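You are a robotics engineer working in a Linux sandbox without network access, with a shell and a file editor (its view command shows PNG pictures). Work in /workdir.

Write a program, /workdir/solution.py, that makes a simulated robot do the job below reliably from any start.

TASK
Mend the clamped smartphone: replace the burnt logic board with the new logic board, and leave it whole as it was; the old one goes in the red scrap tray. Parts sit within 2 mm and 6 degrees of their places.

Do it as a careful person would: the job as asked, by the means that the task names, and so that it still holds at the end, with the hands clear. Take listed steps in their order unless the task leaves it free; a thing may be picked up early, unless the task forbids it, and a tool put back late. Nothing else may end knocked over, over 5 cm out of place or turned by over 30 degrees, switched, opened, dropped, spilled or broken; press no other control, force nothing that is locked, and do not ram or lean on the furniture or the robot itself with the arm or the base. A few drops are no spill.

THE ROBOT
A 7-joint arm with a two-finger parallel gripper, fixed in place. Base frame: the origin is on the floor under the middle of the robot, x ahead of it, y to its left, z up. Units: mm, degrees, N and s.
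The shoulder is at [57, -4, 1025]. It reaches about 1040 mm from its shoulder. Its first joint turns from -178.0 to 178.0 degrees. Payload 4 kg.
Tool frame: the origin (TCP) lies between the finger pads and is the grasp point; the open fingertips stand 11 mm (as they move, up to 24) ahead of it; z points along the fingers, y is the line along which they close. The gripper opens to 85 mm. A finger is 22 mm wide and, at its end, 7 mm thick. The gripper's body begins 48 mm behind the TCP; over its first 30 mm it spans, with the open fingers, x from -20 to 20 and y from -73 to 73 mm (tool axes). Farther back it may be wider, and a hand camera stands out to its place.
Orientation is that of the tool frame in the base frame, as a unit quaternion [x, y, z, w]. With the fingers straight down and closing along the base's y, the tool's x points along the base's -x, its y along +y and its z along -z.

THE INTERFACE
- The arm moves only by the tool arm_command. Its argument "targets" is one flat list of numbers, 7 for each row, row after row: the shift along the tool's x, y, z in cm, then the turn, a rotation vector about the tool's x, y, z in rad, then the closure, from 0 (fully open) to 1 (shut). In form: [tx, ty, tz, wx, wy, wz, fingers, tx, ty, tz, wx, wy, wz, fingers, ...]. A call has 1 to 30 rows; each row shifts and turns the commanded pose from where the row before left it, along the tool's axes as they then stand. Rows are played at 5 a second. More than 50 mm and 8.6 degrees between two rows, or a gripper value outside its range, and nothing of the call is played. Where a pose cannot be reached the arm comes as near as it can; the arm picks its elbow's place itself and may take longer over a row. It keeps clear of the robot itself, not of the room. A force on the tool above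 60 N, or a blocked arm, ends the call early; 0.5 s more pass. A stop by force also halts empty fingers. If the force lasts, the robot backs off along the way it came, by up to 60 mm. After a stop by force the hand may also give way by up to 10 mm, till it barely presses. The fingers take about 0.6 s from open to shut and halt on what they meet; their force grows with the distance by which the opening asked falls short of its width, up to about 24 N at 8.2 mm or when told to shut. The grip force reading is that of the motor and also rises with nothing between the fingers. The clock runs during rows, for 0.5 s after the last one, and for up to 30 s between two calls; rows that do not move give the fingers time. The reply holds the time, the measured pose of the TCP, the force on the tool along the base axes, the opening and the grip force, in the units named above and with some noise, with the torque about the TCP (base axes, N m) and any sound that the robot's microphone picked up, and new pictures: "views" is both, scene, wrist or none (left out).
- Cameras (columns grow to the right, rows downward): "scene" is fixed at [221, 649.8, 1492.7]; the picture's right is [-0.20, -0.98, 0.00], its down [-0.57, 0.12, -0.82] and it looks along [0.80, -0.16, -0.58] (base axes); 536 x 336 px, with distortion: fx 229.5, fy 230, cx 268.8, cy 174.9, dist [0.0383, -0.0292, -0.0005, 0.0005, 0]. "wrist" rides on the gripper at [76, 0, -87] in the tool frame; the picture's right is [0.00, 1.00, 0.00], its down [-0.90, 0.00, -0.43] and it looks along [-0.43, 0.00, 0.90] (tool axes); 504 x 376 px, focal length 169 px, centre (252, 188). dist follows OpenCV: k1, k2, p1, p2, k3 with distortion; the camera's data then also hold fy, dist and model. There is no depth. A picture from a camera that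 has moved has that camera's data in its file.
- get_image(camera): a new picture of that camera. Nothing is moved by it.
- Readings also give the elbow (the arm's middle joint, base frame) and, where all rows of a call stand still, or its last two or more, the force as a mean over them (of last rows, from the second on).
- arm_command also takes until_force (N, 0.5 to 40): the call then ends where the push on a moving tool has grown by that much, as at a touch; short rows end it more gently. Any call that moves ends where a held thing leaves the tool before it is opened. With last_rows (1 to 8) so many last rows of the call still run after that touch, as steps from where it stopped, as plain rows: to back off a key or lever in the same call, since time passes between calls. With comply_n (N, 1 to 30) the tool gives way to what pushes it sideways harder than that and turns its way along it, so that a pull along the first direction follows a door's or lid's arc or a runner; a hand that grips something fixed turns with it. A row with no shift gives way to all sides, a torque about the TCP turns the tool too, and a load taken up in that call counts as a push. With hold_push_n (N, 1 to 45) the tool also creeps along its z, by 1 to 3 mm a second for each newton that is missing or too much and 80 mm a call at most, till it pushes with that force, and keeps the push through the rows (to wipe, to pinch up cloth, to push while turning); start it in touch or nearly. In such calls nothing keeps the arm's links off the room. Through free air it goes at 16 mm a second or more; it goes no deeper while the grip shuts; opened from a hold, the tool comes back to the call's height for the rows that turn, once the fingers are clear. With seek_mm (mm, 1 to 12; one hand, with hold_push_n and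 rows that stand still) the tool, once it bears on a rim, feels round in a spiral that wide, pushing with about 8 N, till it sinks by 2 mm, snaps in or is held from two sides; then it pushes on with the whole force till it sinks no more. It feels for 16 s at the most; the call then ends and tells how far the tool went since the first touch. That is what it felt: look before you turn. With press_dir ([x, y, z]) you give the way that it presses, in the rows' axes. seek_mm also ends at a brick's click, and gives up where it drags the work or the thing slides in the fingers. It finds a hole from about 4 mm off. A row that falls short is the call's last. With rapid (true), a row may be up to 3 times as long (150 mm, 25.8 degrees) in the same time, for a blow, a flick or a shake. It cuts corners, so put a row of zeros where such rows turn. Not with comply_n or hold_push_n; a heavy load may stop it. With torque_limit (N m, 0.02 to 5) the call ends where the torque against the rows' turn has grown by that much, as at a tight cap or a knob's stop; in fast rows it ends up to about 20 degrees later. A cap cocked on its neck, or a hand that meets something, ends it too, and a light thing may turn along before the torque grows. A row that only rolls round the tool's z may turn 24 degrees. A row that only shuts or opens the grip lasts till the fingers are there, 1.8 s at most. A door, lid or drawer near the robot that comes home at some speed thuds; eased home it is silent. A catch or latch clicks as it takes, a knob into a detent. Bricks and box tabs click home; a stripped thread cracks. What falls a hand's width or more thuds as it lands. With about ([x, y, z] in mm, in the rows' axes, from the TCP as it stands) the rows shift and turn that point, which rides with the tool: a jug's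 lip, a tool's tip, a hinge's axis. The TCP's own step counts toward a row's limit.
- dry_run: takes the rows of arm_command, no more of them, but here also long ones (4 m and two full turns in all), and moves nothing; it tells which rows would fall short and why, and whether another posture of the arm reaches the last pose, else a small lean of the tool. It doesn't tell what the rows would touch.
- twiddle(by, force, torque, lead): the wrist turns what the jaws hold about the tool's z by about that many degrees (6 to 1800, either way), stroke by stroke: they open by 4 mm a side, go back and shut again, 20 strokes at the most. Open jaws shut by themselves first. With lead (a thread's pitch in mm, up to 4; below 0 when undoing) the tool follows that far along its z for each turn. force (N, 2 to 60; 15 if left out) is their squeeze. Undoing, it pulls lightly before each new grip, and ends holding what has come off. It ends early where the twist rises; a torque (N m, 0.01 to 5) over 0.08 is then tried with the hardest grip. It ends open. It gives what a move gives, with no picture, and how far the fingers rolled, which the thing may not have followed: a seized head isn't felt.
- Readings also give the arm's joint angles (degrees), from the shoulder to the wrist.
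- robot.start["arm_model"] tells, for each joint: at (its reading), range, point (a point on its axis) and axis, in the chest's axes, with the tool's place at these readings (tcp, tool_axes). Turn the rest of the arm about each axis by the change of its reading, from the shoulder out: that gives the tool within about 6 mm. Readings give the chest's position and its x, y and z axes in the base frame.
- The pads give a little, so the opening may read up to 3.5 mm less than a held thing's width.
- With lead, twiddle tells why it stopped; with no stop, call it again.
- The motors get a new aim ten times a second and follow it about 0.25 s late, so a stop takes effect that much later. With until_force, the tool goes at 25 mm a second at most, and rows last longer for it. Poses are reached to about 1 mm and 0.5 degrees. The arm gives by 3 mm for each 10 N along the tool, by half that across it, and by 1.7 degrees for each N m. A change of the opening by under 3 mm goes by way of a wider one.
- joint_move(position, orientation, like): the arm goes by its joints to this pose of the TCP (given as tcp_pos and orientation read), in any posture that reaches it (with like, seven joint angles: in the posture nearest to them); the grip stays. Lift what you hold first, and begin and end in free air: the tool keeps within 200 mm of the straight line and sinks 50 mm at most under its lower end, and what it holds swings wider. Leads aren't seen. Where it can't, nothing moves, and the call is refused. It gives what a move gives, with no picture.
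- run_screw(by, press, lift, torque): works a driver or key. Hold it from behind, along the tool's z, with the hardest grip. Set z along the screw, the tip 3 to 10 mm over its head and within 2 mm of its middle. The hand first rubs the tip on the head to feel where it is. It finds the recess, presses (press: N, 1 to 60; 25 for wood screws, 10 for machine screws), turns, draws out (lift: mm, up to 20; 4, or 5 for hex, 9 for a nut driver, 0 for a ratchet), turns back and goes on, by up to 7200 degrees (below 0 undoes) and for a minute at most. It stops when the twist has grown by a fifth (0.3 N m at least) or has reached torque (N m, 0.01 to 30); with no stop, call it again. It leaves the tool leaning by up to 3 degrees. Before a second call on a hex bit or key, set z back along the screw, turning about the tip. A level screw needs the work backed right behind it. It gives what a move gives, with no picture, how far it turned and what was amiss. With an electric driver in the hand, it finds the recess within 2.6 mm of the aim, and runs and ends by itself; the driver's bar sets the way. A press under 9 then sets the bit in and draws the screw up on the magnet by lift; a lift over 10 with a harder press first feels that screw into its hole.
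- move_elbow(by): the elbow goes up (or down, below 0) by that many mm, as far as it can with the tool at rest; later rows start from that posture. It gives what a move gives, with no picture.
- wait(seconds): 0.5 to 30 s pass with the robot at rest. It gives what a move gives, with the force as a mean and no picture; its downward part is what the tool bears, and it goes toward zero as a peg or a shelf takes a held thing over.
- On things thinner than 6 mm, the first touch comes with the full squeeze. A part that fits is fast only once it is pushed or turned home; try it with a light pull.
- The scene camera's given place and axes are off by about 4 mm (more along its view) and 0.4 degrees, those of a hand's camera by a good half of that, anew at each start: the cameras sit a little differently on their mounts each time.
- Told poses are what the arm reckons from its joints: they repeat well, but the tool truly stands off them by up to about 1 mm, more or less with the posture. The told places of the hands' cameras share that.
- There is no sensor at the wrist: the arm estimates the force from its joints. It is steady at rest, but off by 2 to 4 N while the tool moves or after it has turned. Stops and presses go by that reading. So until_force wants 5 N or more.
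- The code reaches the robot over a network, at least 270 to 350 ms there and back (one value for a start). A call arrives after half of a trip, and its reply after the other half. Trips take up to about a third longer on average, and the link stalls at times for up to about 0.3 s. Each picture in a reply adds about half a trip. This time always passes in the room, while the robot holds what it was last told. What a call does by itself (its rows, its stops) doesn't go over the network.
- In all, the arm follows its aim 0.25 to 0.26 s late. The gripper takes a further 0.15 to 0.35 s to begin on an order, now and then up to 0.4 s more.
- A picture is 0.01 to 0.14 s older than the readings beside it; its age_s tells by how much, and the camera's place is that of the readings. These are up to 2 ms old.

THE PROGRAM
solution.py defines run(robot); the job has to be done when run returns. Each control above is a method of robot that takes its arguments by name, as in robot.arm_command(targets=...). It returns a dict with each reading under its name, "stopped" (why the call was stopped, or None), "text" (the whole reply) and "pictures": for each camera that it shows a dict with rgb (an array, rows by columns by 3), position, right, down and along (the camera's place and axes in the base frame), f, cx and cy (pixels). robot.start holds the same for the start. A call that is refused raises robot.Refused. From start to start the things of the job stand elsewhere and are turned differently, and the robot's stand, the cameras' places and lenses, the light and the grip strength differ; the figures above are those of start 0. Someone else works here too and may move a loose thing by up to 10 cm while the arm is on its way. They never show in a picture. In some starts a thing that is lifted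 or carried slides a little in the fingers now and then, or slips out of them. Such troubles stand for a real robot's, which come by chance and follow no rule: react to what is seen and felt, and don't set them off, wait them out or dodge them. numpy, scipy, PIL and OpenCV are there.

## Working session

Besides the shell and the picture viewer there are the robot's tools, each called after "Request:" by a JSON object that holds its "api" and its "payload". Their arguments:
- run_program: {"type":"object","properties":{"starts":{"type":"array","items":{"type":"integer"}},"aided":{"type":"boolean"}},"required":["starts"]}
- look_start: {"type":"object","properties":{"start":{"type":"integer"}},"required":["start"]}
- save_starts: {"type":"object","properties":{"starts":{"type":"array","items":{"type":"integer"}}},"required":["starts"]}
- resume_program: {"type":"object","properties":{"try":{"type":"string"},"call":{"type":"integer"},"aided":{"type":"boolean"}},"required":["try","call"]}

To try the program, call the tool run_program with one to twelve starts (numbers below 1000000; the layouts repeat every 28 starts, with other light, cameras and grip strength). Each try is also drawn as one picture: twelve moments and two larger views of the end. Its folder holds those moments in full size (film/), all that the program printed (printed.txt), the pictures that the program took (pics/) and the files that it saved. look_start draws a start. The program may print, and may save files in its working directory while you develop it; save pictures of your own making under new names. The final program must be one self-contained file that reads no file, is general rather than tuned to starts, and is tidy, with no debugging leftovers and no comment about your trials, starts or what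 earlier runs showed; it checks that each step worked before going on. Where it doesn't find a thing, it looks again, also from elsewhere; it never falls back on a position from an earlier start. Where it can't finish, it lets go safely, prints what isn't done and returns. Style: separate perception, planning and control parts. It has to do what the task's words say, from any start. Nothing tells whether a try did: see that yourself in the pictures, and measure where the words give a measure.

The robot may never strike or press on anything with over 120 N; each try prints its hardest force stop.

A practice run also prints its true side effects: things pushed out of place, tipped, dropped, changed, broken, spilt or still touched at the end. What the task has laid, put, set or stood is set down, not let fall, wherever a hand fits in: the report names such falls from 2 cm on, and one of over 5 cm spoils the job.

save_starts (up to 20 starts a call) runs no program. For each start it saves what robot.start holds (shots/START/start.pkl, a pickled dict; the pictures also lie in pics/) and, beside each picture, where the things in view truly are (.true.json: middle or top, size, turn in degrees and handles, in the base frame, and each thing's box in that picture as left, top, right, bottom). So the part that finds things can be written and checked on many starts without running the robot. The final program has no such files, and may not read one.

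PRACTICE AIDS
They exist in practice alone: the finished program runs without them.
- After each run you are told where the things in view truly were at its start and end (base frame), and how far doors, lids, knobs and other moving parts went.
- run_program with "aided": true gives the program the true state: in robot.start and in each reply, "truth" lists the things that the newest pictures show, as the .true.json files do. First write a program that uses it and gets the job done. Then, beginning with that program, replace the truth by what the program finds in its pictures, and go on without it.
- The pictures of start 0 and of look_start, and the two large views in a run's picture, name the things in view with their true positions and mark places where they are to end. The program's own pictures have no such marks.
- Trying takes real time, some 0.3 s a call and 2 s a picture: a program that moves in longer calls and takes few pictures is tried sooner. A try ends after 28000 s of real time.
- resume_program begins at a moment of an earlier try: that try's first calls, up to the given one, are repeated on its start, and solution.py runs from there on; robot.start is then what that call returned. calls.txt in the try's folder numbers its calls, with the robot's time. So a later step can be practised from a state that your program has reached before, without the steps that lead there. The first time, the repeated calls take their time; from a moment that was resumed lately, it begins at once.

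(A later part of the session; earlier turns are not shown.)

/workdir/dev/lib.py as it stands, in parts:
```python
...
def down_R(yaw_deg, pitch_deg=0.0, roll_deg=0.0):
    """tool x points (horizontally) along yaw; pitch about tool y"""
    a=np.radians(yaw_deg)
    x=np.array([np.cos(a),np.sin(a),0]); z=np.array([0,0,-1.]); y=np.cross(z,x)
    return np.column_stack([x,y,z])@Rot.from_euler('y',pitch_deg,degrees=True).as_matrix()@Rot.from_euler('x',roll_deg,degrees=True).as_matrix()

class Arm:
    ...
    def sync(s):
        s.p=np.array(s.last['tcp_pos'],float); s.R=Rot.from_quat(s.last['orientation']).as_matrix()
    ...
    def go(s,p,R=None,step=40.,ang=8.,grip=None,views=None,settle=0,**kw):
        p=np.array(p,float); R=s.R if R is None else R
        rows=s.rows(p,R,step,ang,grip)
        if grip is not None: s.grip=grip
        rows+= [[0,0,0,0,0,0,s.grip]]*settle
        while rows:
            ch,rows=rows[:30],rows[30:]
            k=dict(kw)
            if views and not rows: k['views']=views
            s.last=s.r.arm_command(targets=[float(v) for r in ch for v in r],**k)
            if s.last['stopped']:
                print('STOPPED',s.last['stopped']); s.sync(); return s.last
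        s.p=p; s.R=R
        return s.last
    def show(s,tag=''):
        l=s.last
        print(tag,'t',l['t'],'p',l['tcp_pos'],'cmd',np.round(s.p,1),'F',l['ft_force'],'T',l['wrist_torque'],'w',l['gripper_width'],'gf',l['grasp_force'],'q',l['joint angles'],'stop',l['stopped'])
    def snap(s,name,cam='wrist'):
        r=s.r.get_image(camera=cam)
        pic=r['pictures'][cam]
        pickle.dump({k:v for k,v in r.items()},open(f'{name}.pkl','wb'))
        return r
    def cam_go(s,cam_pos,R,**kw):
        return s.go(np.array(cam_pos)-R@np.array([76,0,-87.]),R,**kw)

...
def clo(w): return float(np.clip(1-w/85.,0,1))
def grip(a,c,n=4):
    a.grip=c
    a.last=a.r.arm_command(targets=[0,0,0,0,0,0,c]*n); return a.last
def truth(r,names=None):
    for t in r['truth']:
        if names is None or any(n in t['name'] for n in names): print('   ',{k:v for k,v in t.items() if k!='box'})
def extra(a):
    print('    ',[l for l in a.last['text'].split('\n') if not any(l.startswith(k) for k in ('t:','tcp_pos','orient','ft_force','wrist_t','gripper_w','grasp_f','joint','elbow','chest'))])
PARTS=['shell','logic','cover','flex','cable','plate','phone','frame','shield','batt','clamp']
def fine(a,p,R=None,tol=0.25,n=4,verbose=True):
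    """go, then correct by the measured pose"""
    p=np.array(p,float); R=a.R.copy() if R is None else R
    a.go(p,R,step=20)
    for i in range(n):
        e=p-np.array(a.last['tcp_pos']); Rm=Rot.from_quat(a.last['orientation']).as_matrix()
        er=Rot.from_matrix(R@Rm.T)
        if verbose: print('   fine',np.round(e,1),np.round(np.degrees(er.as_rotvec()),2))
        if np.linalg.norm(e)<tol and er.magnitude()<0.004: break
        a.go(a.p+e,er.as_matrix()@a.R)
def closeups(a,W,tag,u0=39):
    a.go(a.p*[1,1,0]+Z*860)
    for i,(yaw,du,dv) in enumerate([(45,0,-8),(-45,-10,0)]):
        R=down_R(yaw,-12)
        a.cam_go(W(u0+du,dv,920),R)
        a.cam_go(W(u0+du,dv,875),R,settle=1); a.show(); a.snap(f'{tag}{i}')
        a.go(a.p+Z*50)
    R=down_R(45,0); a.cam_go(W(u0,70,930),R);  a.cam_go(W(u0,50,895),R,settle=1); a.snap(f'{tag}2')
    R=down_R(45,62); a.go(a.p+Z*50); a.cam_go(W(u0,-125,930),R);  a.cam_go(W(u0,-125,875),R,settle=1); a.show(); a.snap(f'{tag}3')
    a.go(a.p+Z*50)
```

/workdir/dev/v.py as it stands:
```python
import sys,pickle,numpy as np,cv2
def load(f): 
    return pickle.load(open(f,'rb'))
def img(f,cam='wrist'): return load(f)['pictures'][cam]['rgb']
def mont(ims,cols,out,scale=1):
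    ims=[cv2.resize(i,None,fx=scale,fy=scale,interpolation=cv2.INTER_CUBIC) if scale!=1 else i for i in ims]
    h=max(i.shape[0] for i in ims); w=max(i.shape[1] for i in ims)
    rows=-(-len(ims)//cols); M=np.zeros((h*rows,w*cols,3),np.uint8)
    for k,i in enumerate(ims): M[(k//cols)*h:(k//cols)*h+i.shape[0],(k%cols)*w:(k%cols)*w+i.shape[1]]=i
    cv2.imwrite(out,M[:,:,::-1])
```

View /tmp/a.png

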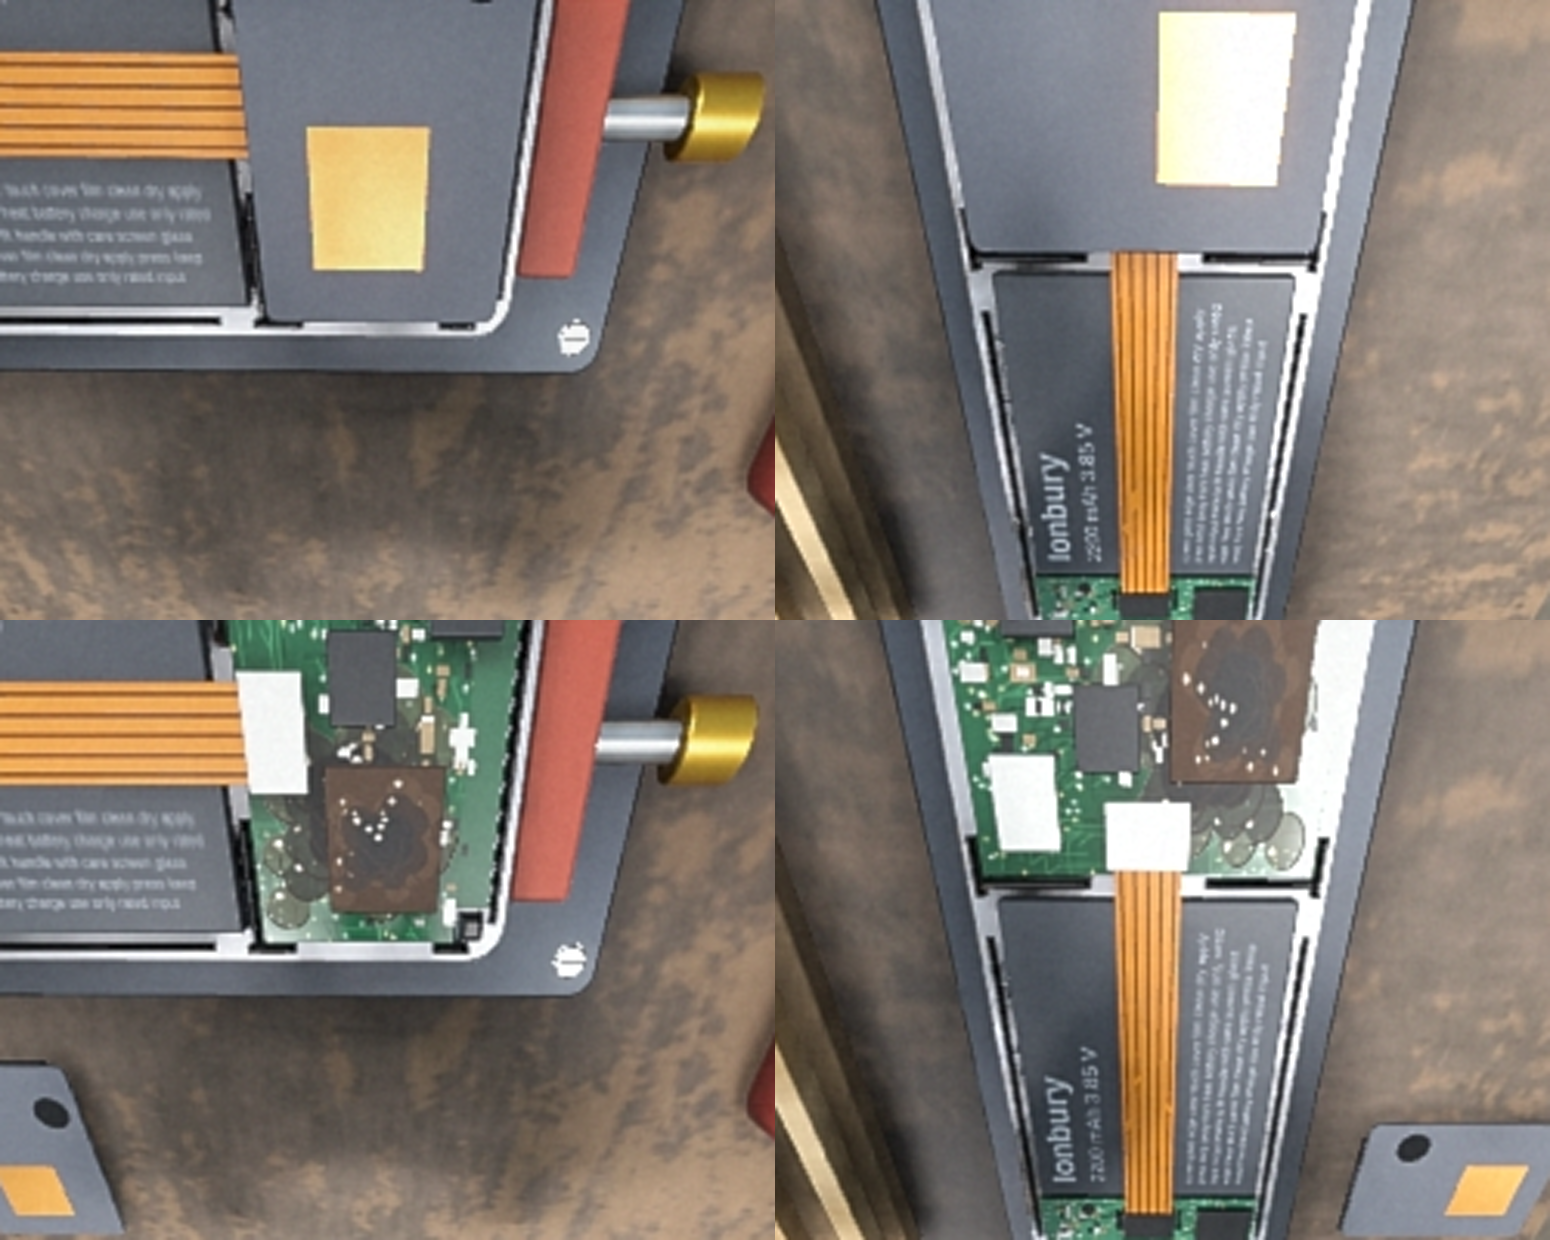

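View /tmp/b.png

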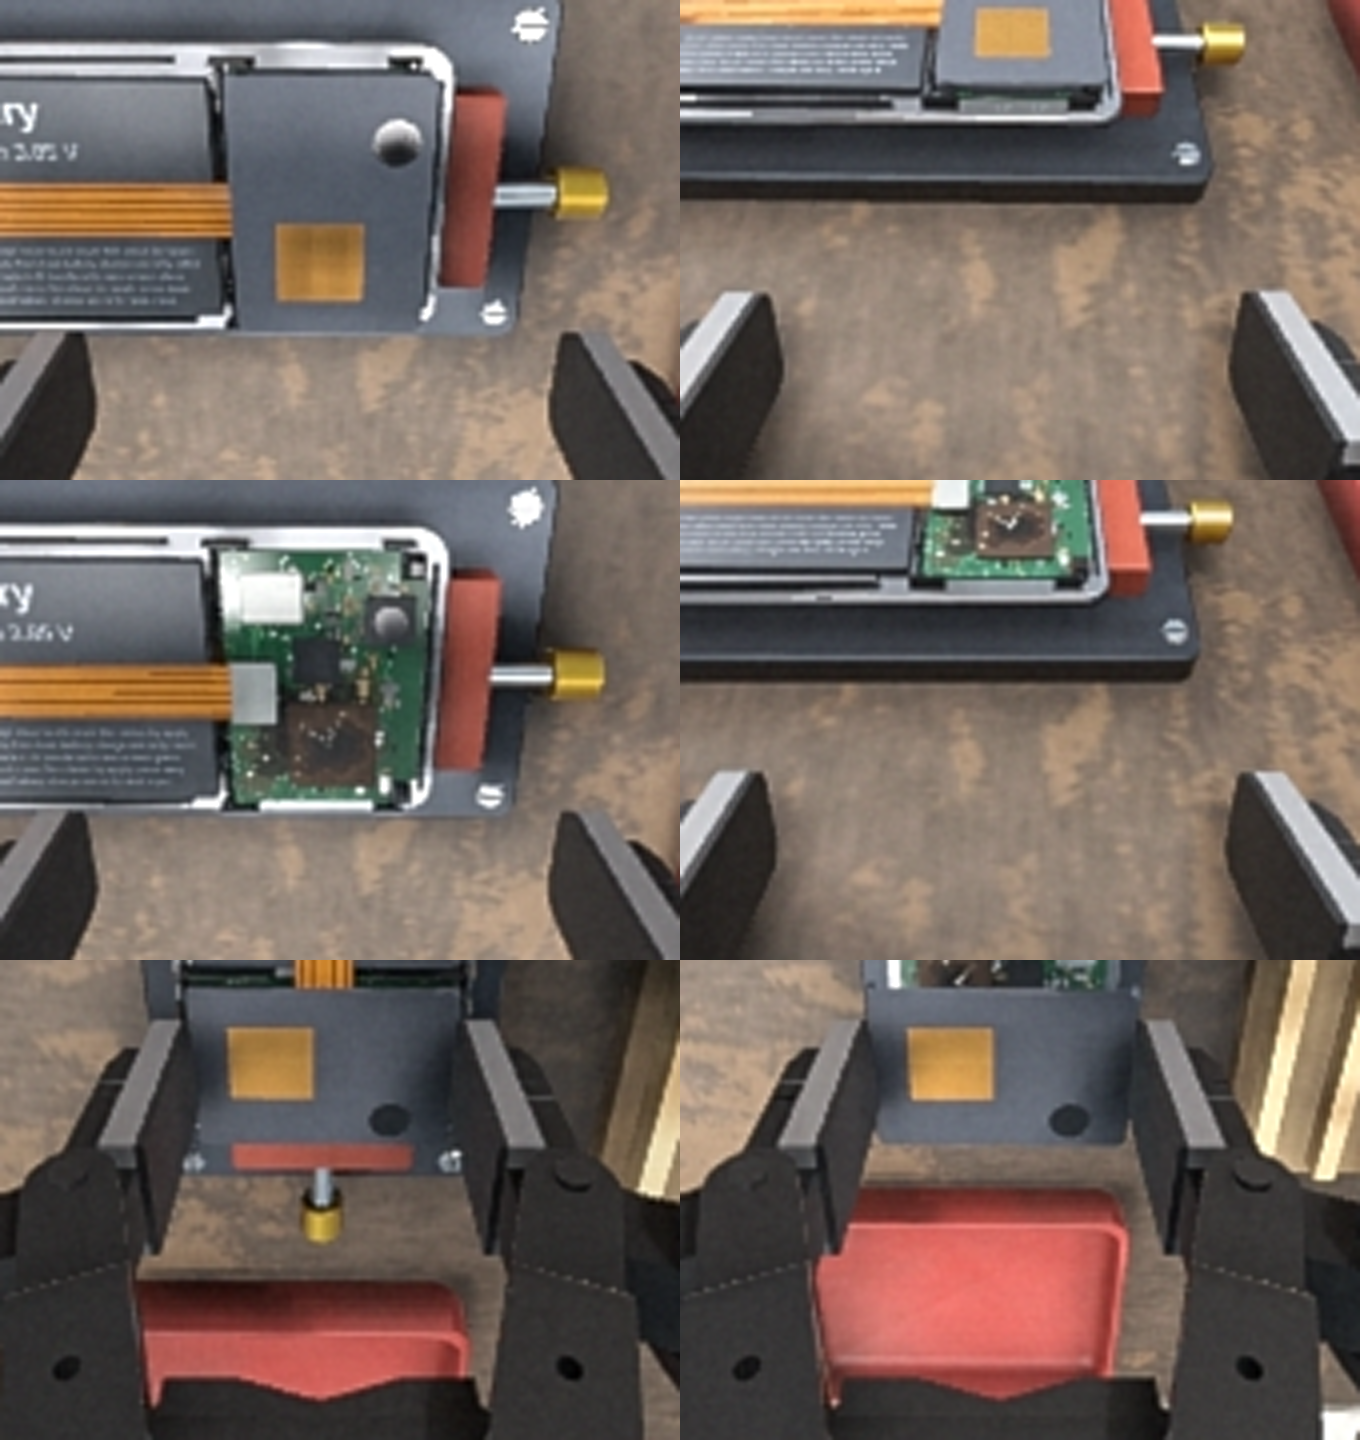

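```bash
cd /workdir; cat > dev/cal.py <<'EOF'
import numpy as np, cv2, pickle
from scipy.spatial.transform import Rotation as Rot
from scipy.optimize import least_squares
np.set_printoptions(suppress=True,precision=3,linewidth=160)
U=np.array([1,-1,0])/2**.5; V=np.array([1,1,0])/2**.5; Z=np.array([0,0,1.])
def load(f): return pickle.load(open(f,'rb'))
class View:
    def __init__(s,r):
        if isinstance(r,str): r=load(r)
        p=r['pictures']['wrist']; s.r=r; s.rgb=p['rgb']; s.f=p['f']; s.c=np.array([p['cx'],p['cy']],float)
        M=np.column_stack([p['right'],p['down'],p['along']]); u,_,vt=np.linalg.svd(M); s.R=u@vt; s.p=np.array(p['position'],float)
    def pose(s,cal): return s.p+s.R@cal[:3], s.R@Rot.from_rotvec(np.radians(cal[3:6])).as_matrix()
    def proj(s,X,cal):
        p,R=s.pose(cal); c=(X-p)@R; f=s.f+(cal[6] if len(cal)>6 else 0)
        return c[...,:2]/c[...,2:]*f+s.c-0.5
    def back(s,px,z,cal):
        p,R=s.pose(cal); f=s.f+(cal[6] if len(cal)>6 else 0)
        d=np.concatenate([(px+0.5-s.c)/f,np.ones(px.shape[:-1]+(1,))],-1)@R.T
        return p+d*((z-p[2])/d[...,2])[...,None]
    def rect(s,O,ur,vr,z,res,cal,U=U,V=V):
        uu,vv=np.meshgrid(np.arange(ur[0],ur[1],res),np.arange(vr[1],vr[0],-res))
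        X=np.array([O[0],O[1],z])+uu[...,None]*U+vv[...,None]*V
        px=s.proj(X,cal).astype(np.float32)
        return cv2.remap(s.rgb,px[...,0],px[...,1],cv2.INTER_CUBIC),px
def matches(views,O,cal,z=760,res=1.0,ur=(-260,260),vr=(-150,200),h=12,sr=6):
    Rs=[]
    for v in views:
        im,px=v.rect(O,ur,vr,z,res,cal)
        g=cv2.cvtColor(im,cv2.COLOR_RGB2GRAY).astype(np.float32); g=np.log(g+10); g=cv2.GaussianBlur(g,(0,0),0.8)-cv2.GaussianBlur(g,(0,0),4)
        sc=np.minimum(np.linalg.norm(np.gradient(px,axis=0),axis=-1),np.linalg.norm(np.gradient(px,axis=1),axis=-1))
        ok=(px[...,0]>2)&(px[...,0]<501)&(px[...,1]>2)&((px[...,1]<205)|((abs(px[...,0]-252)<45)&(px[...,1]<280)))&(sc>0.6)
        ok&=(im[...,0].astype(int)>im[...,2]-3)&(im[...,0]<1.7*im[...,1])
        ok=cv2.erode(ok.astype(np.uint8),np.ones((2*h+1,2*h+1)))>0
        Rs.append((g,ok,px))
    out=[]
    for i in range(len(views)):
        for j in range(i+1,len(views)):
            gi,oi,pi=Rs[i]; gj,oj,pj=Rs[j]
            for y in range(h+sr,gi.shape[0]-h-sr,16):
                for x in range(h+sr,gi.shape[1]-h-sr,16):
                    if not(oi[y,x] and oj[y,x]): continue
                    m=cv2.matchTemplate(gj[y-h-sr:y+h+sr+1,x-h-sr:x+h+sr+1],gi[y-h:y+h+1,x-h:x+h+1],cv2.TM_CCOEFF_NORMED)
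                    b,a=np.unravel_index(m.argmax(),m.shape)
                    if m[b,a]<0.7 or min(a,b)==0 or max(a,b)==2*sr: continue
                    gx=(m[b,a+1]-m[b,a-1])/2; gy=(m[b+1,a]-m[b-1,a])/2
                    hxx=m[b,a+1]+m[b,a-1]-2*m[b,a]; hyy=m[b+1,a]+m[b-1,a]-2*m[b,a]; hxy=(m[b+1,a+1]+m[b-1,a-1]-m[b+1,a-1]-m[b-1,a+1])/4
                    H=np.array([[hxx,hxy],[hxy,hyy]])
                    if np.linalg.eigvalsh(H).max()>-0.04: continue
                    d=-np.linalg.solve(H,[gx,gy])
                    q=cv2.getRectSubPix(pj[...,0],(1,1),(x+a-sr+d[0],y+b-sr+d[1]))[0,0],cv2.getRectSubPix(pj[...,1],(1,1),(x+a-sr+d[0],y+b-sr+d[1]))[0,0]
                    out.append((i,j,*pi[y,x],*q))
    return np.array(out)
def solve(views,M,x0,usef=False,zfix=None,off=0.3):
    n=len(views)
    def f(x):
        cal=np.r_[x[:6],x[6] if usef else 0]; z=x[7] if zfix is None else zfix; o=x[8:].reshape(n,3)
        A=np.zeros((len(M),3));B=A.copy()
        for k,v in enumerate(views):
            a=M[:,0]==k; b=M[:,1]==k
            A[a]=v.back(M[a,2:4],z-o[k,2],cal)+o[k]; B[b]=v.back(M[b,4:6],z-o[k,2],cal)+o[k]
        return np.r_[(A-B)[:,:2].ravel(),x[:3]/30,x[3:6]/3,x[6]/30,o.ravel()*0.15/off]
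    r=least_squares(f,x0,loss='soft_l1',f_scale=0.15)
    e=r.fun[:2*len(M)]
    return r.x,np.median(abs(e))
if __name__=='__main__':
    fs=[f'runs/005_start0/p{i}.pkl' for i in range(5)]+[f'runs/006_start0/i{i}.pkl' for i in range(3)]+[f'runs/007_start0/{n}.pkl' for n in 'a0 a1 a2 b0 b1 b2 b4'.split()]+[f'runs/004_start0/o{i}.pkl' for i in (2,3,4)]
    views=[View(f) for f in fs]; O=np.array([551.4,438.6]); x=np.r_[np.zeros(7),760,np.zeros(3*len(views))]
    for it in range(2):
        M=matches(views,O,x[:6]); print(len(M))
        x,e=solve(views,M,x); print(x[:8],e)
    print(x[8:].reshape(-1,3))
    for kw in [dict(usef=True),dict(zfix=760),dict(zfix=760,usef=True),dict(off=0.01)]:
        y,e=solve(views,M,x,**kw); print(kw,y[:8],e)
EOF
time python3 dev/cal.py
```

```text
2958
[ -8.454  11.332  79.205  -0.169   0.062   0.006   0.    826.267] 0.006766620957307623
17
[ -0.396  17.254  70.638   0.633   0.17   -0.047   0.    752.993] 0.1116163178038505
[[-0.     0.    -0.   ]
 [-0.111  0.383  3.247]
 [ 0.146  0.055 -0.743]
 [-0.    -0.     0.   ]
 [-0.     0.     0.   ]
 [-0.372  0.01  -0.481]
 [-0.    -0.    -0.   ]
 [ 0.284 -6.013  0.394]
 [-0.042  0.104 -0.452]
 [-0.    -0.     0.   ]
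 [-0.03  -0.042  0.045]
 [ 0.042 -0.104  0.428]
 [-0.     0.    -0.   ]
 [ 0.03   0.042 -0.045]
 [-0.     0.     0.   ]
 [ 0.     0.     0.   ]
 [-0.     0.    -0.   ]
 [-0.    -0.     0.   ]]
{'usef': True} [ -0.42  -11.549  24.567   0.735   0.439   0.097  66.281 761.653] 0.09536757795103767
{'zfix': 760} [ -0.236  20.082  72.043   3.303   0.095  -0.049   0.    780.422] 0.1096721841274757
{'zfix': 760, 'usef': True} [ -0.469  -9.137  28.372   0.485   0.426   0.08   60.43  783.555] 0.09746880367200106
{'off': 0.01} [-57.257   5.861  67.232  -8.705   0.632  -0.093  -0.    727.651] 0.7013686450503087
real	0m19.987s
user	0m34.095s
sys	0m0.230s
```

```bash
cd /workdir; python3 - <<'EOF'
s=open('dev/cal.py').read()
s=s.replace("""            A[a]=v.back(M[a,2:4],z-o[k,2],cal)+o[k]; B[b]=v.back(M[b,4:6],z-o[k,2],cal)+o[k]
        return np.r_[(A-B)[:,:2].ravel(),""","""            A[a]=v.back(M[a,2:4],z-o[k,2],cal)+o[k]
        for k,v in enumerate(views):
            b=M[:,1]==k; B[b,:2]=v.proj(A[b]-o[k],cal)-M[b,4:6]
        return np.r_[B[:,:2].ravel(),""")
s=s.replace("for kw in [","x[6]=0\n    for kw in [")
s=s.replace("print(x[8:].reshape(-1,3))","print(x[8:].reshape(-1,3).T.round(2))")
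open('dev/cal.py','w').write(s)
EOF
time python3 dev/cal.py
```

```text
2958
[  0.517   0.597  -3.735  -0.046   0.089  -0.055  -0.    760.45 ] 0.1098946340948217
3140
[  0.592   0.683  -3.813  -0.026   0.074  -0.095  -0.    760.483] 0.10458153841329221
[[ 0.32 -0.2  -0.28  0.09  0.27 -0.11 -0.47 -0.16  0.18 -0.2  -0.17  0.28 -0.22  0.19 -0.11  0.11  0.25  0.15]
 [-0.05  0.14  0.44  0.3   0.06 -0.07  0.1   0.39  0.13 -0.55 -0.08 -0.06 -0.36 -0.01 -0.18 -0.07  0.13 -0.34]
 [-0.31 -0.21  0.08  0.28  0.35 -0.5  -0.58  0.66 -0.02 -0.37 -0.22  0.33 -0.25 -0.09 -0.16  0.64  0.46  0.36]]
{'usef': True} [  0.592   0.679  -3.819  -0.027   0.074  -0.095   0.01  760.482] 0.1043517957412945
{'zfix': 760} [  0.598   0.534  -3.61   -0.026   0.074  -0.095   0.    762.361] 0.10458097989852888
{'zfix': 760, 'usef': True} [  0.598   0.531  -3.617  -0.027   0.074  -0.096   0.012 760.89 ] 0.10441632627627939
{'off': 0.01} [  0.595   0.901  -3.801  -0.004   0.068  -0.043  -0.    760.728] 0.10676509219474895
real	0m17.267s
user	0m21.541s
sys	0m0.312s
```

```bash
cd /workdir; cat > dev/meas.py <<'EOF'
import sys; sys.path.insert(0,'/workdir/dev')
from cal import *
CAL0=np.array([0.595,0.55,-3.65,-0.026,0.074,-0.09]); O0=np.array([551.4,438.6])
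def grid(f,ur,vr,z,res=0.1,O=O0,cal=CAL0,step=5,U=U,V=V,gain=1.0):
    v=View(f) if not isinstance(f,View) else f
    im,_=v.rect(O,ur,vr,z,res,cal,U,V); im=np.clip(im*gain,0,255).astype(np.uint8).copy()
    for u in range(int(np.ceil(ur[0]/step))*step,int(ur[1])+1,step):
        x=int(round((u-ur[0])/res))
        for w in range(int(np.ceil(vr[0]/step))*step,int(vr[1])+1,step):
            y=int(round((vr[1]-w)/res)); cv2.drawMarker(im,(x,y),(255,0,255),cv2.MARKER_CROSS,5 if (u%10 or w%10) else 9,1)
            if u%10==0 and w==int(np.ceil(vr[0]/step))*step+step*0: cv2.putText(im,str(u),(x-8,im.shape[0]-3),0,0.4,(0,255,255),1)
            if w%10==0 and u==int(np.ceil(ur[0]/step))*step: cv2.putText(im,str(w),(0,y-3),0,0.4,(0,255,255),1)
    return im
def mont(ims,cols,out):
    h=max(i.shape[0] for i in ims); w=max(i.shape[1] for i in ims)
    rows=-(-len(ims)//cols); M=np.zeros((h*rows,w*cols,3),np.uint8)
    for k,i in enumerate(ims): M[(k//cols)*h:(k//cols)*h+i.shape[0],(k%cols)*w:(k%cols)*w+i.shape[1]]=i
    cv2.imwrite(out,M[:,:,::-1])
EOF
python3 - <<'EOF'
exec(open('dev/meas.py').read())
d='runs/007_start0/'
mont([grid(d+f'{n}.pkl',(12,64),(-32,32),z) for n,z in [('b0',780.5),('b1',780.5),('b2',780.5)]]+[grid(d+f'{n}.pkl',(12,64),(-32,32),z) for n,z in [('a0',786),('a1',786),('a2',786)]],3,'/tmp/a.png')
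EOF
```

```text
(no output)
```

View /tmp/a.png

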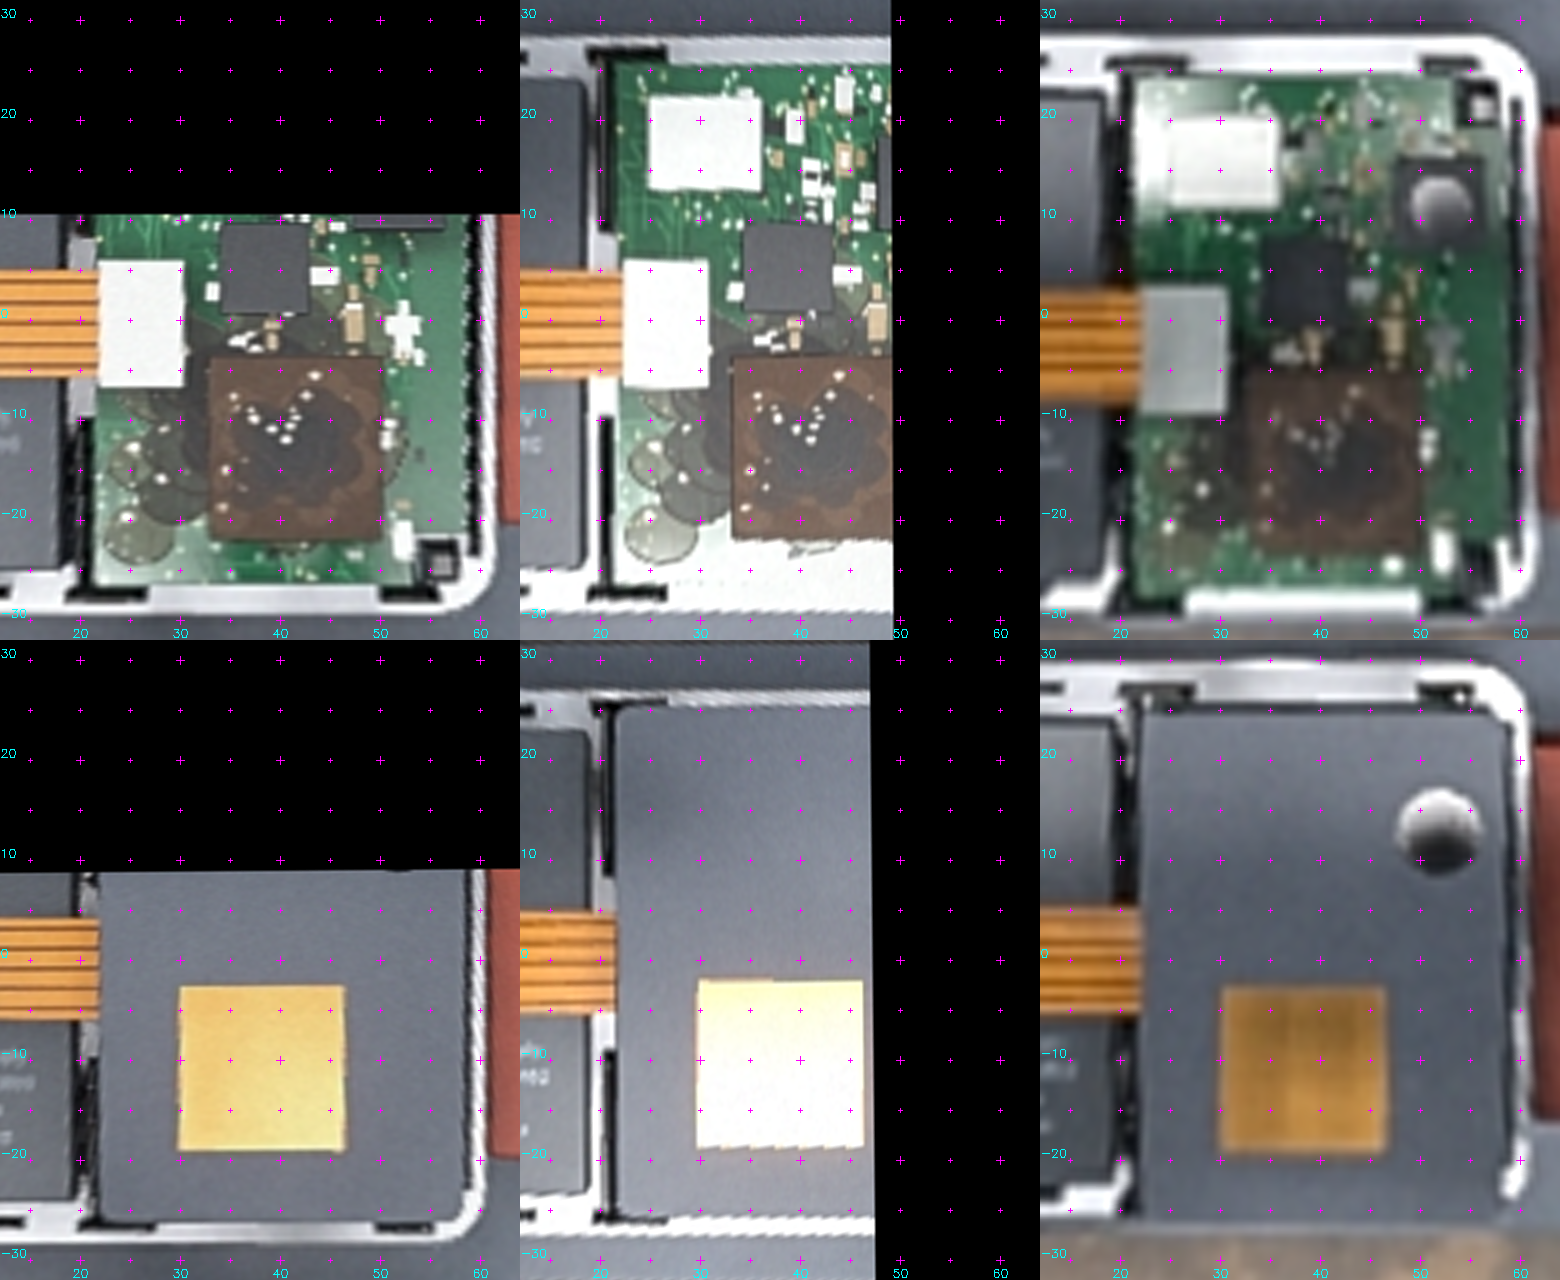

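```bash
cd /workdir; tail -2 runs/007_start0/calls.txt; python3 - <<'EOF'
s=open('dev/lib.py').read()
s=s.replace("a.go(a.p+e,er.as_matrix()@a.R)","a.go(a.p+gain*e,Rot.from_rotvec(er.as_rotvec()*gain*0.5).as_matrix()@a.R)").replace("n=4,verbose=True","n=4,verbose=True,gain=0.5")
s=s.replace("""    R=down_R(45,62); a.go(a.p+Z*50); a.cam_go(W(u0,-125,930),R);  a.cam_go(W(u0,-125,875),R,settle=1); a.show(); a.snap(f'{tag}3')
""","""    R=down_R(45,55); a.go(a.p+Z*50); a.cam_go(W(u0,-115,930),R);  a.cam_go(W(u0,-115,893),R,settle=1); a.show(); a.snap(f'{tag}3')
""")
s=s.replace("print('STOPPED',s.last['stopped']);","")
s=s.replace("'q',l['joint angles'],'stop',l['stopped'])","'stop',(l['stopped'] or '')[:50])")
s=s.replace("for k in ('t:',","for k in ('stopped','t:',")
open('dev/lib.py','w').write(s)
EOF
cat > dev/e5.py <<'EOF'
def run(robot):
    a=Arm(robot)
    P=np.array([551.4,438.6,0])
    W=lambda u,v,z: P+U*u+V*v+Z*z
    N=['guard','ribbon','burnt']
    R=down_R(135)
    a.go(a.p+Z*40)
    a.go(W(-10,0,840),R,grip=clo(24))
    fine(a,W(-10,-0.4,815),R)
    a.go(a.p-Z*15,step=1,until_force=5); a.show('battery'); 
    a.go(a.p+Z*0.5); a.show(); a.snap('r0')
    grip(a,1.0); a.show('gripped'); extra(a); a.snap('r1')
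    for i in range(3):
        a.go(a.p+Z*1.5,settle=2); a.show('pull'); extra(a)
    a.go(a.p+Z*30); a.show(); r=a.snap('r2'); truth(r,N)
    a.go(W(30,-80,840)); a.show()
    a.go(W(30,-80,770),step=3,until_force=6); a.show('down'); extra(a)
    grip(a,clo(24)); a.sync(); a.go(a.p+Z*70); grip(a,0); a.show()
    closeups(a,W,'c')
    a.go(W(38.4,0,840),R,grip=clo(58))
    fine(a,W(38.4,-0.4,808),R)
    a.go(a.p-Z*15,step=1,until_force=5); a.show('rim'); 
    a.go(a.p+Z*0.5); a.show(); a.snap('b0')
    grip(a,1.0); a.show('gripped'); extra(a); a.snap('b1')
    for i in range(3):
        a.go(a.p+Z*1.5,settle=2); a.show('pull'); extra(a)
    a.go(a.p+Z*30); a.show(); r=a.snap('b2'); truth(r,N)
    a.go(W(172,-15,840)); a.show()
    a.go(W(172,-15,770),step=3,until_force=6); a.show('down'); extra(a)
    grip(a,clo(58)); a.sync(); a.go(a.p+Z*70); grip(a,0); a.show()
    a.go(W(60,0,860))
    closeups(a,W,'d')
    a.cam_go(W(-30,-8,875),down_R(45,-12),settle=1); r=a.snap('d4'); truth(r,N)
    a.cam_go(W(10,-85,875),down_R(45,-12),settle=1); r=a.snap('d5'); truth(r,N)
    a.go(a.p+Z*30)
    a.cam_go(W(-140,0,885),down_R(45,-5),settle=1); r=a.snap('d6'); truth(r,N)
    a.cam_go(W(-140,40,895),down_R(45,0),settle=1); r=a.snap('d7')
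    a.go(a.p+Z*30)
    a.cam_go(W(-140,-70,895),down_R(45,40),settle=1); r=a.snap('d8'); a.show()
    a.go(a.p+Z*50)
EOF
cat dev/lib.py dev/e5.py > solution.py
```

```text
112 189.1 s arm_command
113 189.4 s get_image
```

Request:
{"api": "resume_program", "payload": {"try": "runs/007_start0", "call": 113, "aided": true}}

```text
start 0: the program ran to its end; ended at 325 s after 87 calls; force stops 1, the hardest at 60 N; side effects: none; picture: runs/008_start0/film.png
truly, at the start (base frame, mm): new logic board middle [463.0, 555.0, 779.0], turned -60.0 degrees; back shell middle [551.0, 439.0, 784.0], turned -45.0 degrees; red scrap tray top [662.0, 306.0, 764.0], turned -45.0 degrees
truly, at the end (base frame, mm): new logic board middle [463.0, 555.0, 779.0], turned -60.0 degrees; ribbon connector middle [544.0, 446.0, 784.0], turned -45.0 degrees; board guard middle [459.0, 418.0, 762.0], turned -45.0 degrees; back shell middle [387.0, 486.0, 764.0], turned -45.0 degrees; burnt logic board middle [579.0, 411.0, 782.0], turned -45.0 degrees; red scrap tray top [662.0, 306.0, 764.0], turned -45.0 degrees; small block rest middle [463.0, 555.0, 768.0], turned -60.0 degrees; data cable USB plug middle [590.0, 617.0, 764.0], turned -45.0 degrees; ribbed rest middle [634.0, 493.0, 768.0], turned -45.0 degrees; soldering iron cord middle [664.0, 596.0, 765.0]; sim tray middle [578.0, 714.0, 761.0], turned -124.0 degrees; connector strip middle [525.0, 779.0, 766.0], turned -42.0 degrees; red scrap tray middle [662.0, 306.0, 769.0], turned -45.0 degrees; data cable middle [394.0, 809.0, 762.0]; gasket card middle [549.0, 780.0, 769.0], turned -132.0 degrees; soldering station dial middle [613.0, 743.0, 780.0], turned to 0.0 degrees (shut 0.0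, open 140.0)
truly, parts that move: soldering station dial turns from 0 (shut) to 140 (open) degrees: 0 at the start, 0 to 0 on the way, 0 at the end
[18.4, 15.1, -21.8] T [0.17, -0.71, 0.02] w 58.0 gf 23.4 stop 
    {'name': 'ribbon connector', 'centre': [544.0, 446.0, 784.0], 'size': [82.0, 12.0, 3.0], 'yaw': -45.0, 'tilt': 0, 'foot_top_z': [782.0, 785.0]}
    {'name': 'board guard', 'centre': [459.0, 418.0, 762.0], 'size': [36.0, 51.0, 4.0], 'yaw': -45.0, 'tilt': 0, 'foot_top_z': [760.0, 764.0]}
    {'name': 'burnt logic board', 'centre': [579.0, 411.0, 782.0], 'size': [36.0, 51.0, 5.0], 'yaw': -45.0, 'tilt': 0, 'foot_top_z': [779.0, 785.0]}
 t 272.4 p [588.8, 401.2, 796.8] cmd [588.8 401.2 796.8] F [1.8, 2.1, -8.0] T [0.31, -0.28, 0.09] w 58.0 gf 23.6 stop stopped in row 4: the force on the tool passed its
down t 274.1 p [588.8, 401.2, 796.6] cmd [588.8 401.2 796.6] F [-2.0, 0.7, -2.4] T [0.67, -0.72, -0.23] w 58.0 gf 24.0 stop stopped in row 4: the force on the tool changed by
     ['stops so far: 1, the hardest at 60 N']
 t 279.1 p [587.8, 400.7, 866.7] cmd [588.9 400.3 867.1] F [0.6, 0.6, 1.3] T [-0.03, -0.08, 0.08] w 85.3 gf 0.1 stop 
 t 286.0 p [506.5, 340.3, 805.2] cmd [508.  340.  805.7] F [2.8, -1.6, 3.4] T [0.46, 0.33, 0.08] w 85.3 gf 0.0 stop 
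 t 292.5 p [505.4, 483.8, 804.3] cmd [506.5 483.5 805.7] F [2.9, -2.0, 3.8] T [0.2, 0.24, 0.17] w 85.3 gf 0.0 stop 
 t 305.5 p [515.9, 349.5, 781.2] cmd [517.2 349.3 780.8] F [1.7, -2.2, 0.3] T [0.19, 0.26, 0.53] w 85.3 gf 0.1 stop 
    {'name': 'ribbon connector', 'centre': [544.0, 446.0, 784.0], 'size': [82.0, 12.0, 3.0], 'yaw': -45.0, 'tilt': 0, 'foot_top_z': [782.0, 785.0]}
    {'name': 'board guard', 'centre': [459.0, 418.0, 762.0], 'size': [36.0, 51.0, 4.0], 'yaw': -45.0, 'tilt': 0, 'foot_top_z': [760.0, 764.0]}
    {'name': 'burnt logic board', 'centre': [579.0, 411.0, 782.0], 'size': [36.0, 51.0, 5.0], 'yaw': -45.0, 'tilt': 0, 'foot_top_z': [779.0, 785.0]}
    {'name': 'ribbon connector', 'centre': [544.0, 446.0, 784.0], 'size': [82.0, 12.0, 3.0], 'yaw': -45.0, 'tilt': 0, 'foot_top_z': [782.0, 785.0]}
    {'name': 'board guard', 'centre': [459.0, 418.0, 762.0], 'size': [36.0, 51.0, 4.0], 'yaw': -45.0, 'tilt': 0, 'foot_top_z': [760.0, 764.0]}
    {'name': 'ribbon connector', 'centre': [544.0, 446.0, 784.0], 'size': [82.0, 12.0, 3.0], 'yaw': -45.0, 'tilt': 0, 'foot_top_z': [782.0, 785.0]}
    {'name': 'board guard', 'centre': [459.0, 418.0, 762.0], 'size': [36.0, 51.0, 4.0], 'yaw': -45.0, 'tilt': 0, 'foot_top_z': [760.0, 764.0]}
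 t 322.8 p [401.3, 489.1, 784.9] cmd [401.3 486.5 779.5] F [3.4, 0.2, 8.3] T [-0.26, 0.42, 0.27] w 85.3 gf 0.2 stop
```

```bash
cd /workdir; grep -v "'name'" runs/008_start0/printed.txt | cut -c1-170 | head -42; python3 - <<'EOF'
exec(open('dev/v.py').read())
d='runs/008_start0/'
mont([img(d+f'{n}.pkl')[y:y+130,170:340] for n,y in [('r0',150),('r1',150),('b0',160),('b1',160)]]+[img(d+'d6.pkl')[20:150,170:340],img(d+'d8.pkl')[100:230,170:340]],2,'/tmp/b.png',3.5)
EOF
```

```text
   fine [ 1.  -1.3  0.4] [0.   0.   0.03]
   fine [0.3 0.2 0.1] [ 0.    0.   -0.08]
   fine [0.3 0.2 0.1] [ 0.    0.   -0.08]
   fine [0.4 0.2 0.1] [ 0.    0.   -0.08]
battery t 202.2 p [544.2, 445.7, 808.0] cmd [544.2 445.7 808. ] F [1.0, -1.8, 3.1] T [0.16, 0.13, 0.09] w 23.8 gf 0.1 stop stopped in row 9: the force on the tool changed
 t 203.2 p [544.3, 445.8, 808.0] cmd [544.2 445.7 808.5] F [1.4, -2.2, 2.6] T [0.24, 0.16, 0.09] w 23.8 gf 0.1 stop 
gripped t 206.2 p [544.2, 446.0, 808.9] cmd [544.2 445.7 808.5] F [1.4, 0.2, 3.7] T [-0.01, 0.16, 0.0] w 0.0 gf 14.1 stop 
     ['mean force: [1.48, -0.79, 3.18]']
pull t 208.3 p [544.0, 445.6, 809.3] cmd [544.  445.6 809.3] F [0.9, -1.0, 1.4] T [0.09, 0.14, -0.02] w 0.0 gf 18.9 stop stopped in row 3: the held thing left the tool; t
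     ['mean force: [0.69, -0.42, 1.48]']
pull t 209.8 p [544.1, 445.7, 810.5] cmd [544.  445.6 810.8] F [1.5, -1.4, 0.4] T [0.14, 0.23, -0.03] w 0.0 gf 18.9 stop 
     ['mean force: [1.22, -1.54, 0.64]']
pull t 211.2 p [544.1, 445.8, 812.5] cmd [544.  445.6 812.3] F [1.1, -1.0, 0.8] T [0.14, 0.12, -0.08] w 0.0 gf 19.9 stop 
     ['mean force: [1.29, -1.24, 0.73]']
 t 212.3 p [543.8, 445.3, 842.4] cmd [544.  445.6 842.3] F [-0.4, 0.1, 1.5] T [-0.02, -0.12, 0.06] w 0.0 gf 19.5 stop 
 t 214.4 p [515.3, 360.7, 839.8] cmd [516.  360.8 840. ] F [1.3, 0.2, 0.6] T [-0.11, 0.21, -0.04] w 0.0 gf 19.2 stop 
down t 219.4 p [516.1, 360.9, 784.1] cmd [516.1 360.9 784.1] F [-1.0, 0.3, 3.0] T [0.02, -0.33, 0.21] w 0.0 gf 18.9 stop stopped in row 21: the force on the tool changed 
     []
 t 225.2 p [516.0, 360.8, 854.1] cmd [516.3 361.1 854.2] F [-0.9, -1.2, 0.9] T [0.1, -0.24, 0.13] w 85.3 gf 0.0 stop 
 t 231.1 p [507.3, 339.9, 805.2] cmd [508.  340.  805.7] F [-0.5, -1.0, 2.8] T [0.2, -0.13, 0.07] w 85.3 gf 0.0 stop 
 t 237.7 p [506.3, 483.3, 804.8] cmd [506.5 483.5 805.7] F [0.1, -1.1, 3.3] T [0.09, -0.25, 0.09] w 85.3 gf 0.1 stop 
 t 250.2 p [516.7, 348.9, 780.6] cmd [517.2 349.3 780.8] F [2.0, -0.8, -1.1] T [0.09, 0.07, 0.46] w 85.3 gf 0.1 stop 
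   fine [ 0.2 -0.1  0. ] [ 0.11 -0.04  0.03]
rim t 260.6 p [578.7, 411.2, 792.7] cmd [578.3 411.2 793. ] F [0.1, -0.8, 1.3] T [0.25, -0.07, 0.15] w 58.3 gf 0.0 stop 
 t 261.7 p [578.8, 411.2, 792.8] cmd [578.3 411.2 793.5] F [0.0, -1.2, 1.6] T [0.26, -0.1, 0.12] w 58.3 gf 0.6 stop 
gripped t 264.1 p [578.9, 411.4, 793.0] cmd [578.3 411.2 793.5] F [2.4, 1.5, -1.4] T [-0.54, 0.5, -0.17] w 58.0 gf 23.9 stop 
     ['mean force: [0.93, -0.56, 0.64]']
pull t 266.1 p [578.9, 411.3, 792.8] cmd [578.3 411.2 795. ] F [4.1, 4.4, -2.9] T [-0.62, 0.45, -0.2] w 58.0 gf 23.6 stop 
     ['mean force: [2.95, 2.31, -2.21]']
pull t 267.5 p [578.9, 411.4, 793.2] cmd [578.3 411.2 796.5] F [-0.4, 1.7, -5.5] T [0.61, -0.97, 0.13] w 58.0 gf 24.0 stop 
     ['mean force: [2.19, 2.22, -5.09]']
pull t 269.0 p [578.7, 411.5, 793.7] cmd [578.3 411.2 798. ] F [3.8, 4.5, -6.4] T [-0.68, 0.46, -0.16] w 58.0 gf 23.8 stop 
     ['mean force: [2.23, 3.7, -5.95]']
 t 270.0 p [578.9, 411.6, 794.4] cmd [578.3 411.2 828. ] F [18.4, 15.1, -21.8] T [0.17, -0.71, 0.02] w 58.0 gf 23.4 stop 
 t 272.4 p [588.8, 401.2, 796.8] cmd [588.8 401.2 796.8] F [1.8, 2.1, -8.0] T [0.31, -0.28, 0.09] w 58.0 gf 23.6 stop stopped in row 4: the force on the tool passed its
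down t 274.1 p [588.8, 401.2, 796.6] cmd [588.8 401.2 796.6] F [-2.0, 0.7, -2.4] T [0.67, -0.72, -0.23] w 58.0 gf 24.0 stop stopped in row 4: the force on the tool change
     ['stops so far: 1, the hardest at 60 N']
 t 279.1 p [587.8, 400.7, 866.7] cmd [588.9 400.3 867.1] F [0.6, 0.6, 1.3] T [-0.03, -0.08, 0.08] w 85.3 gf 0.1 stop 
 t 286.0 p [506.5, 340.3, 805.2] cmd [508.  340.  805.7] F [2.8, -1.6, 3.4] T [0.46, 0.33, 0.08] w 85.3 gf 0.0 stop 
 t 292.5 p [505.4, 483.8, 804.3] cmd [506.5 483.5 805.7] F [2.9, -2.0, 3.8] T [0.2, 0.24, 0.17] w 85.3 gf 0.0 stop 
 t 305.5 p [515.9, 349.5, 781.2] cmd [517.2 349.3 780.8] F [1.7, -2.2, 0.3] T [0.19, 0.26, 0.53] w 85.3 gf 0.1 stop 
 t 322.8 p [401.3, 489.1, 784.9] cmd [401.3 486.5 779.5] F [3.4, 0.2, 8.3] T [-0.26, 0.42, 0.27] w 85.3 gf 0.2 stop 
```

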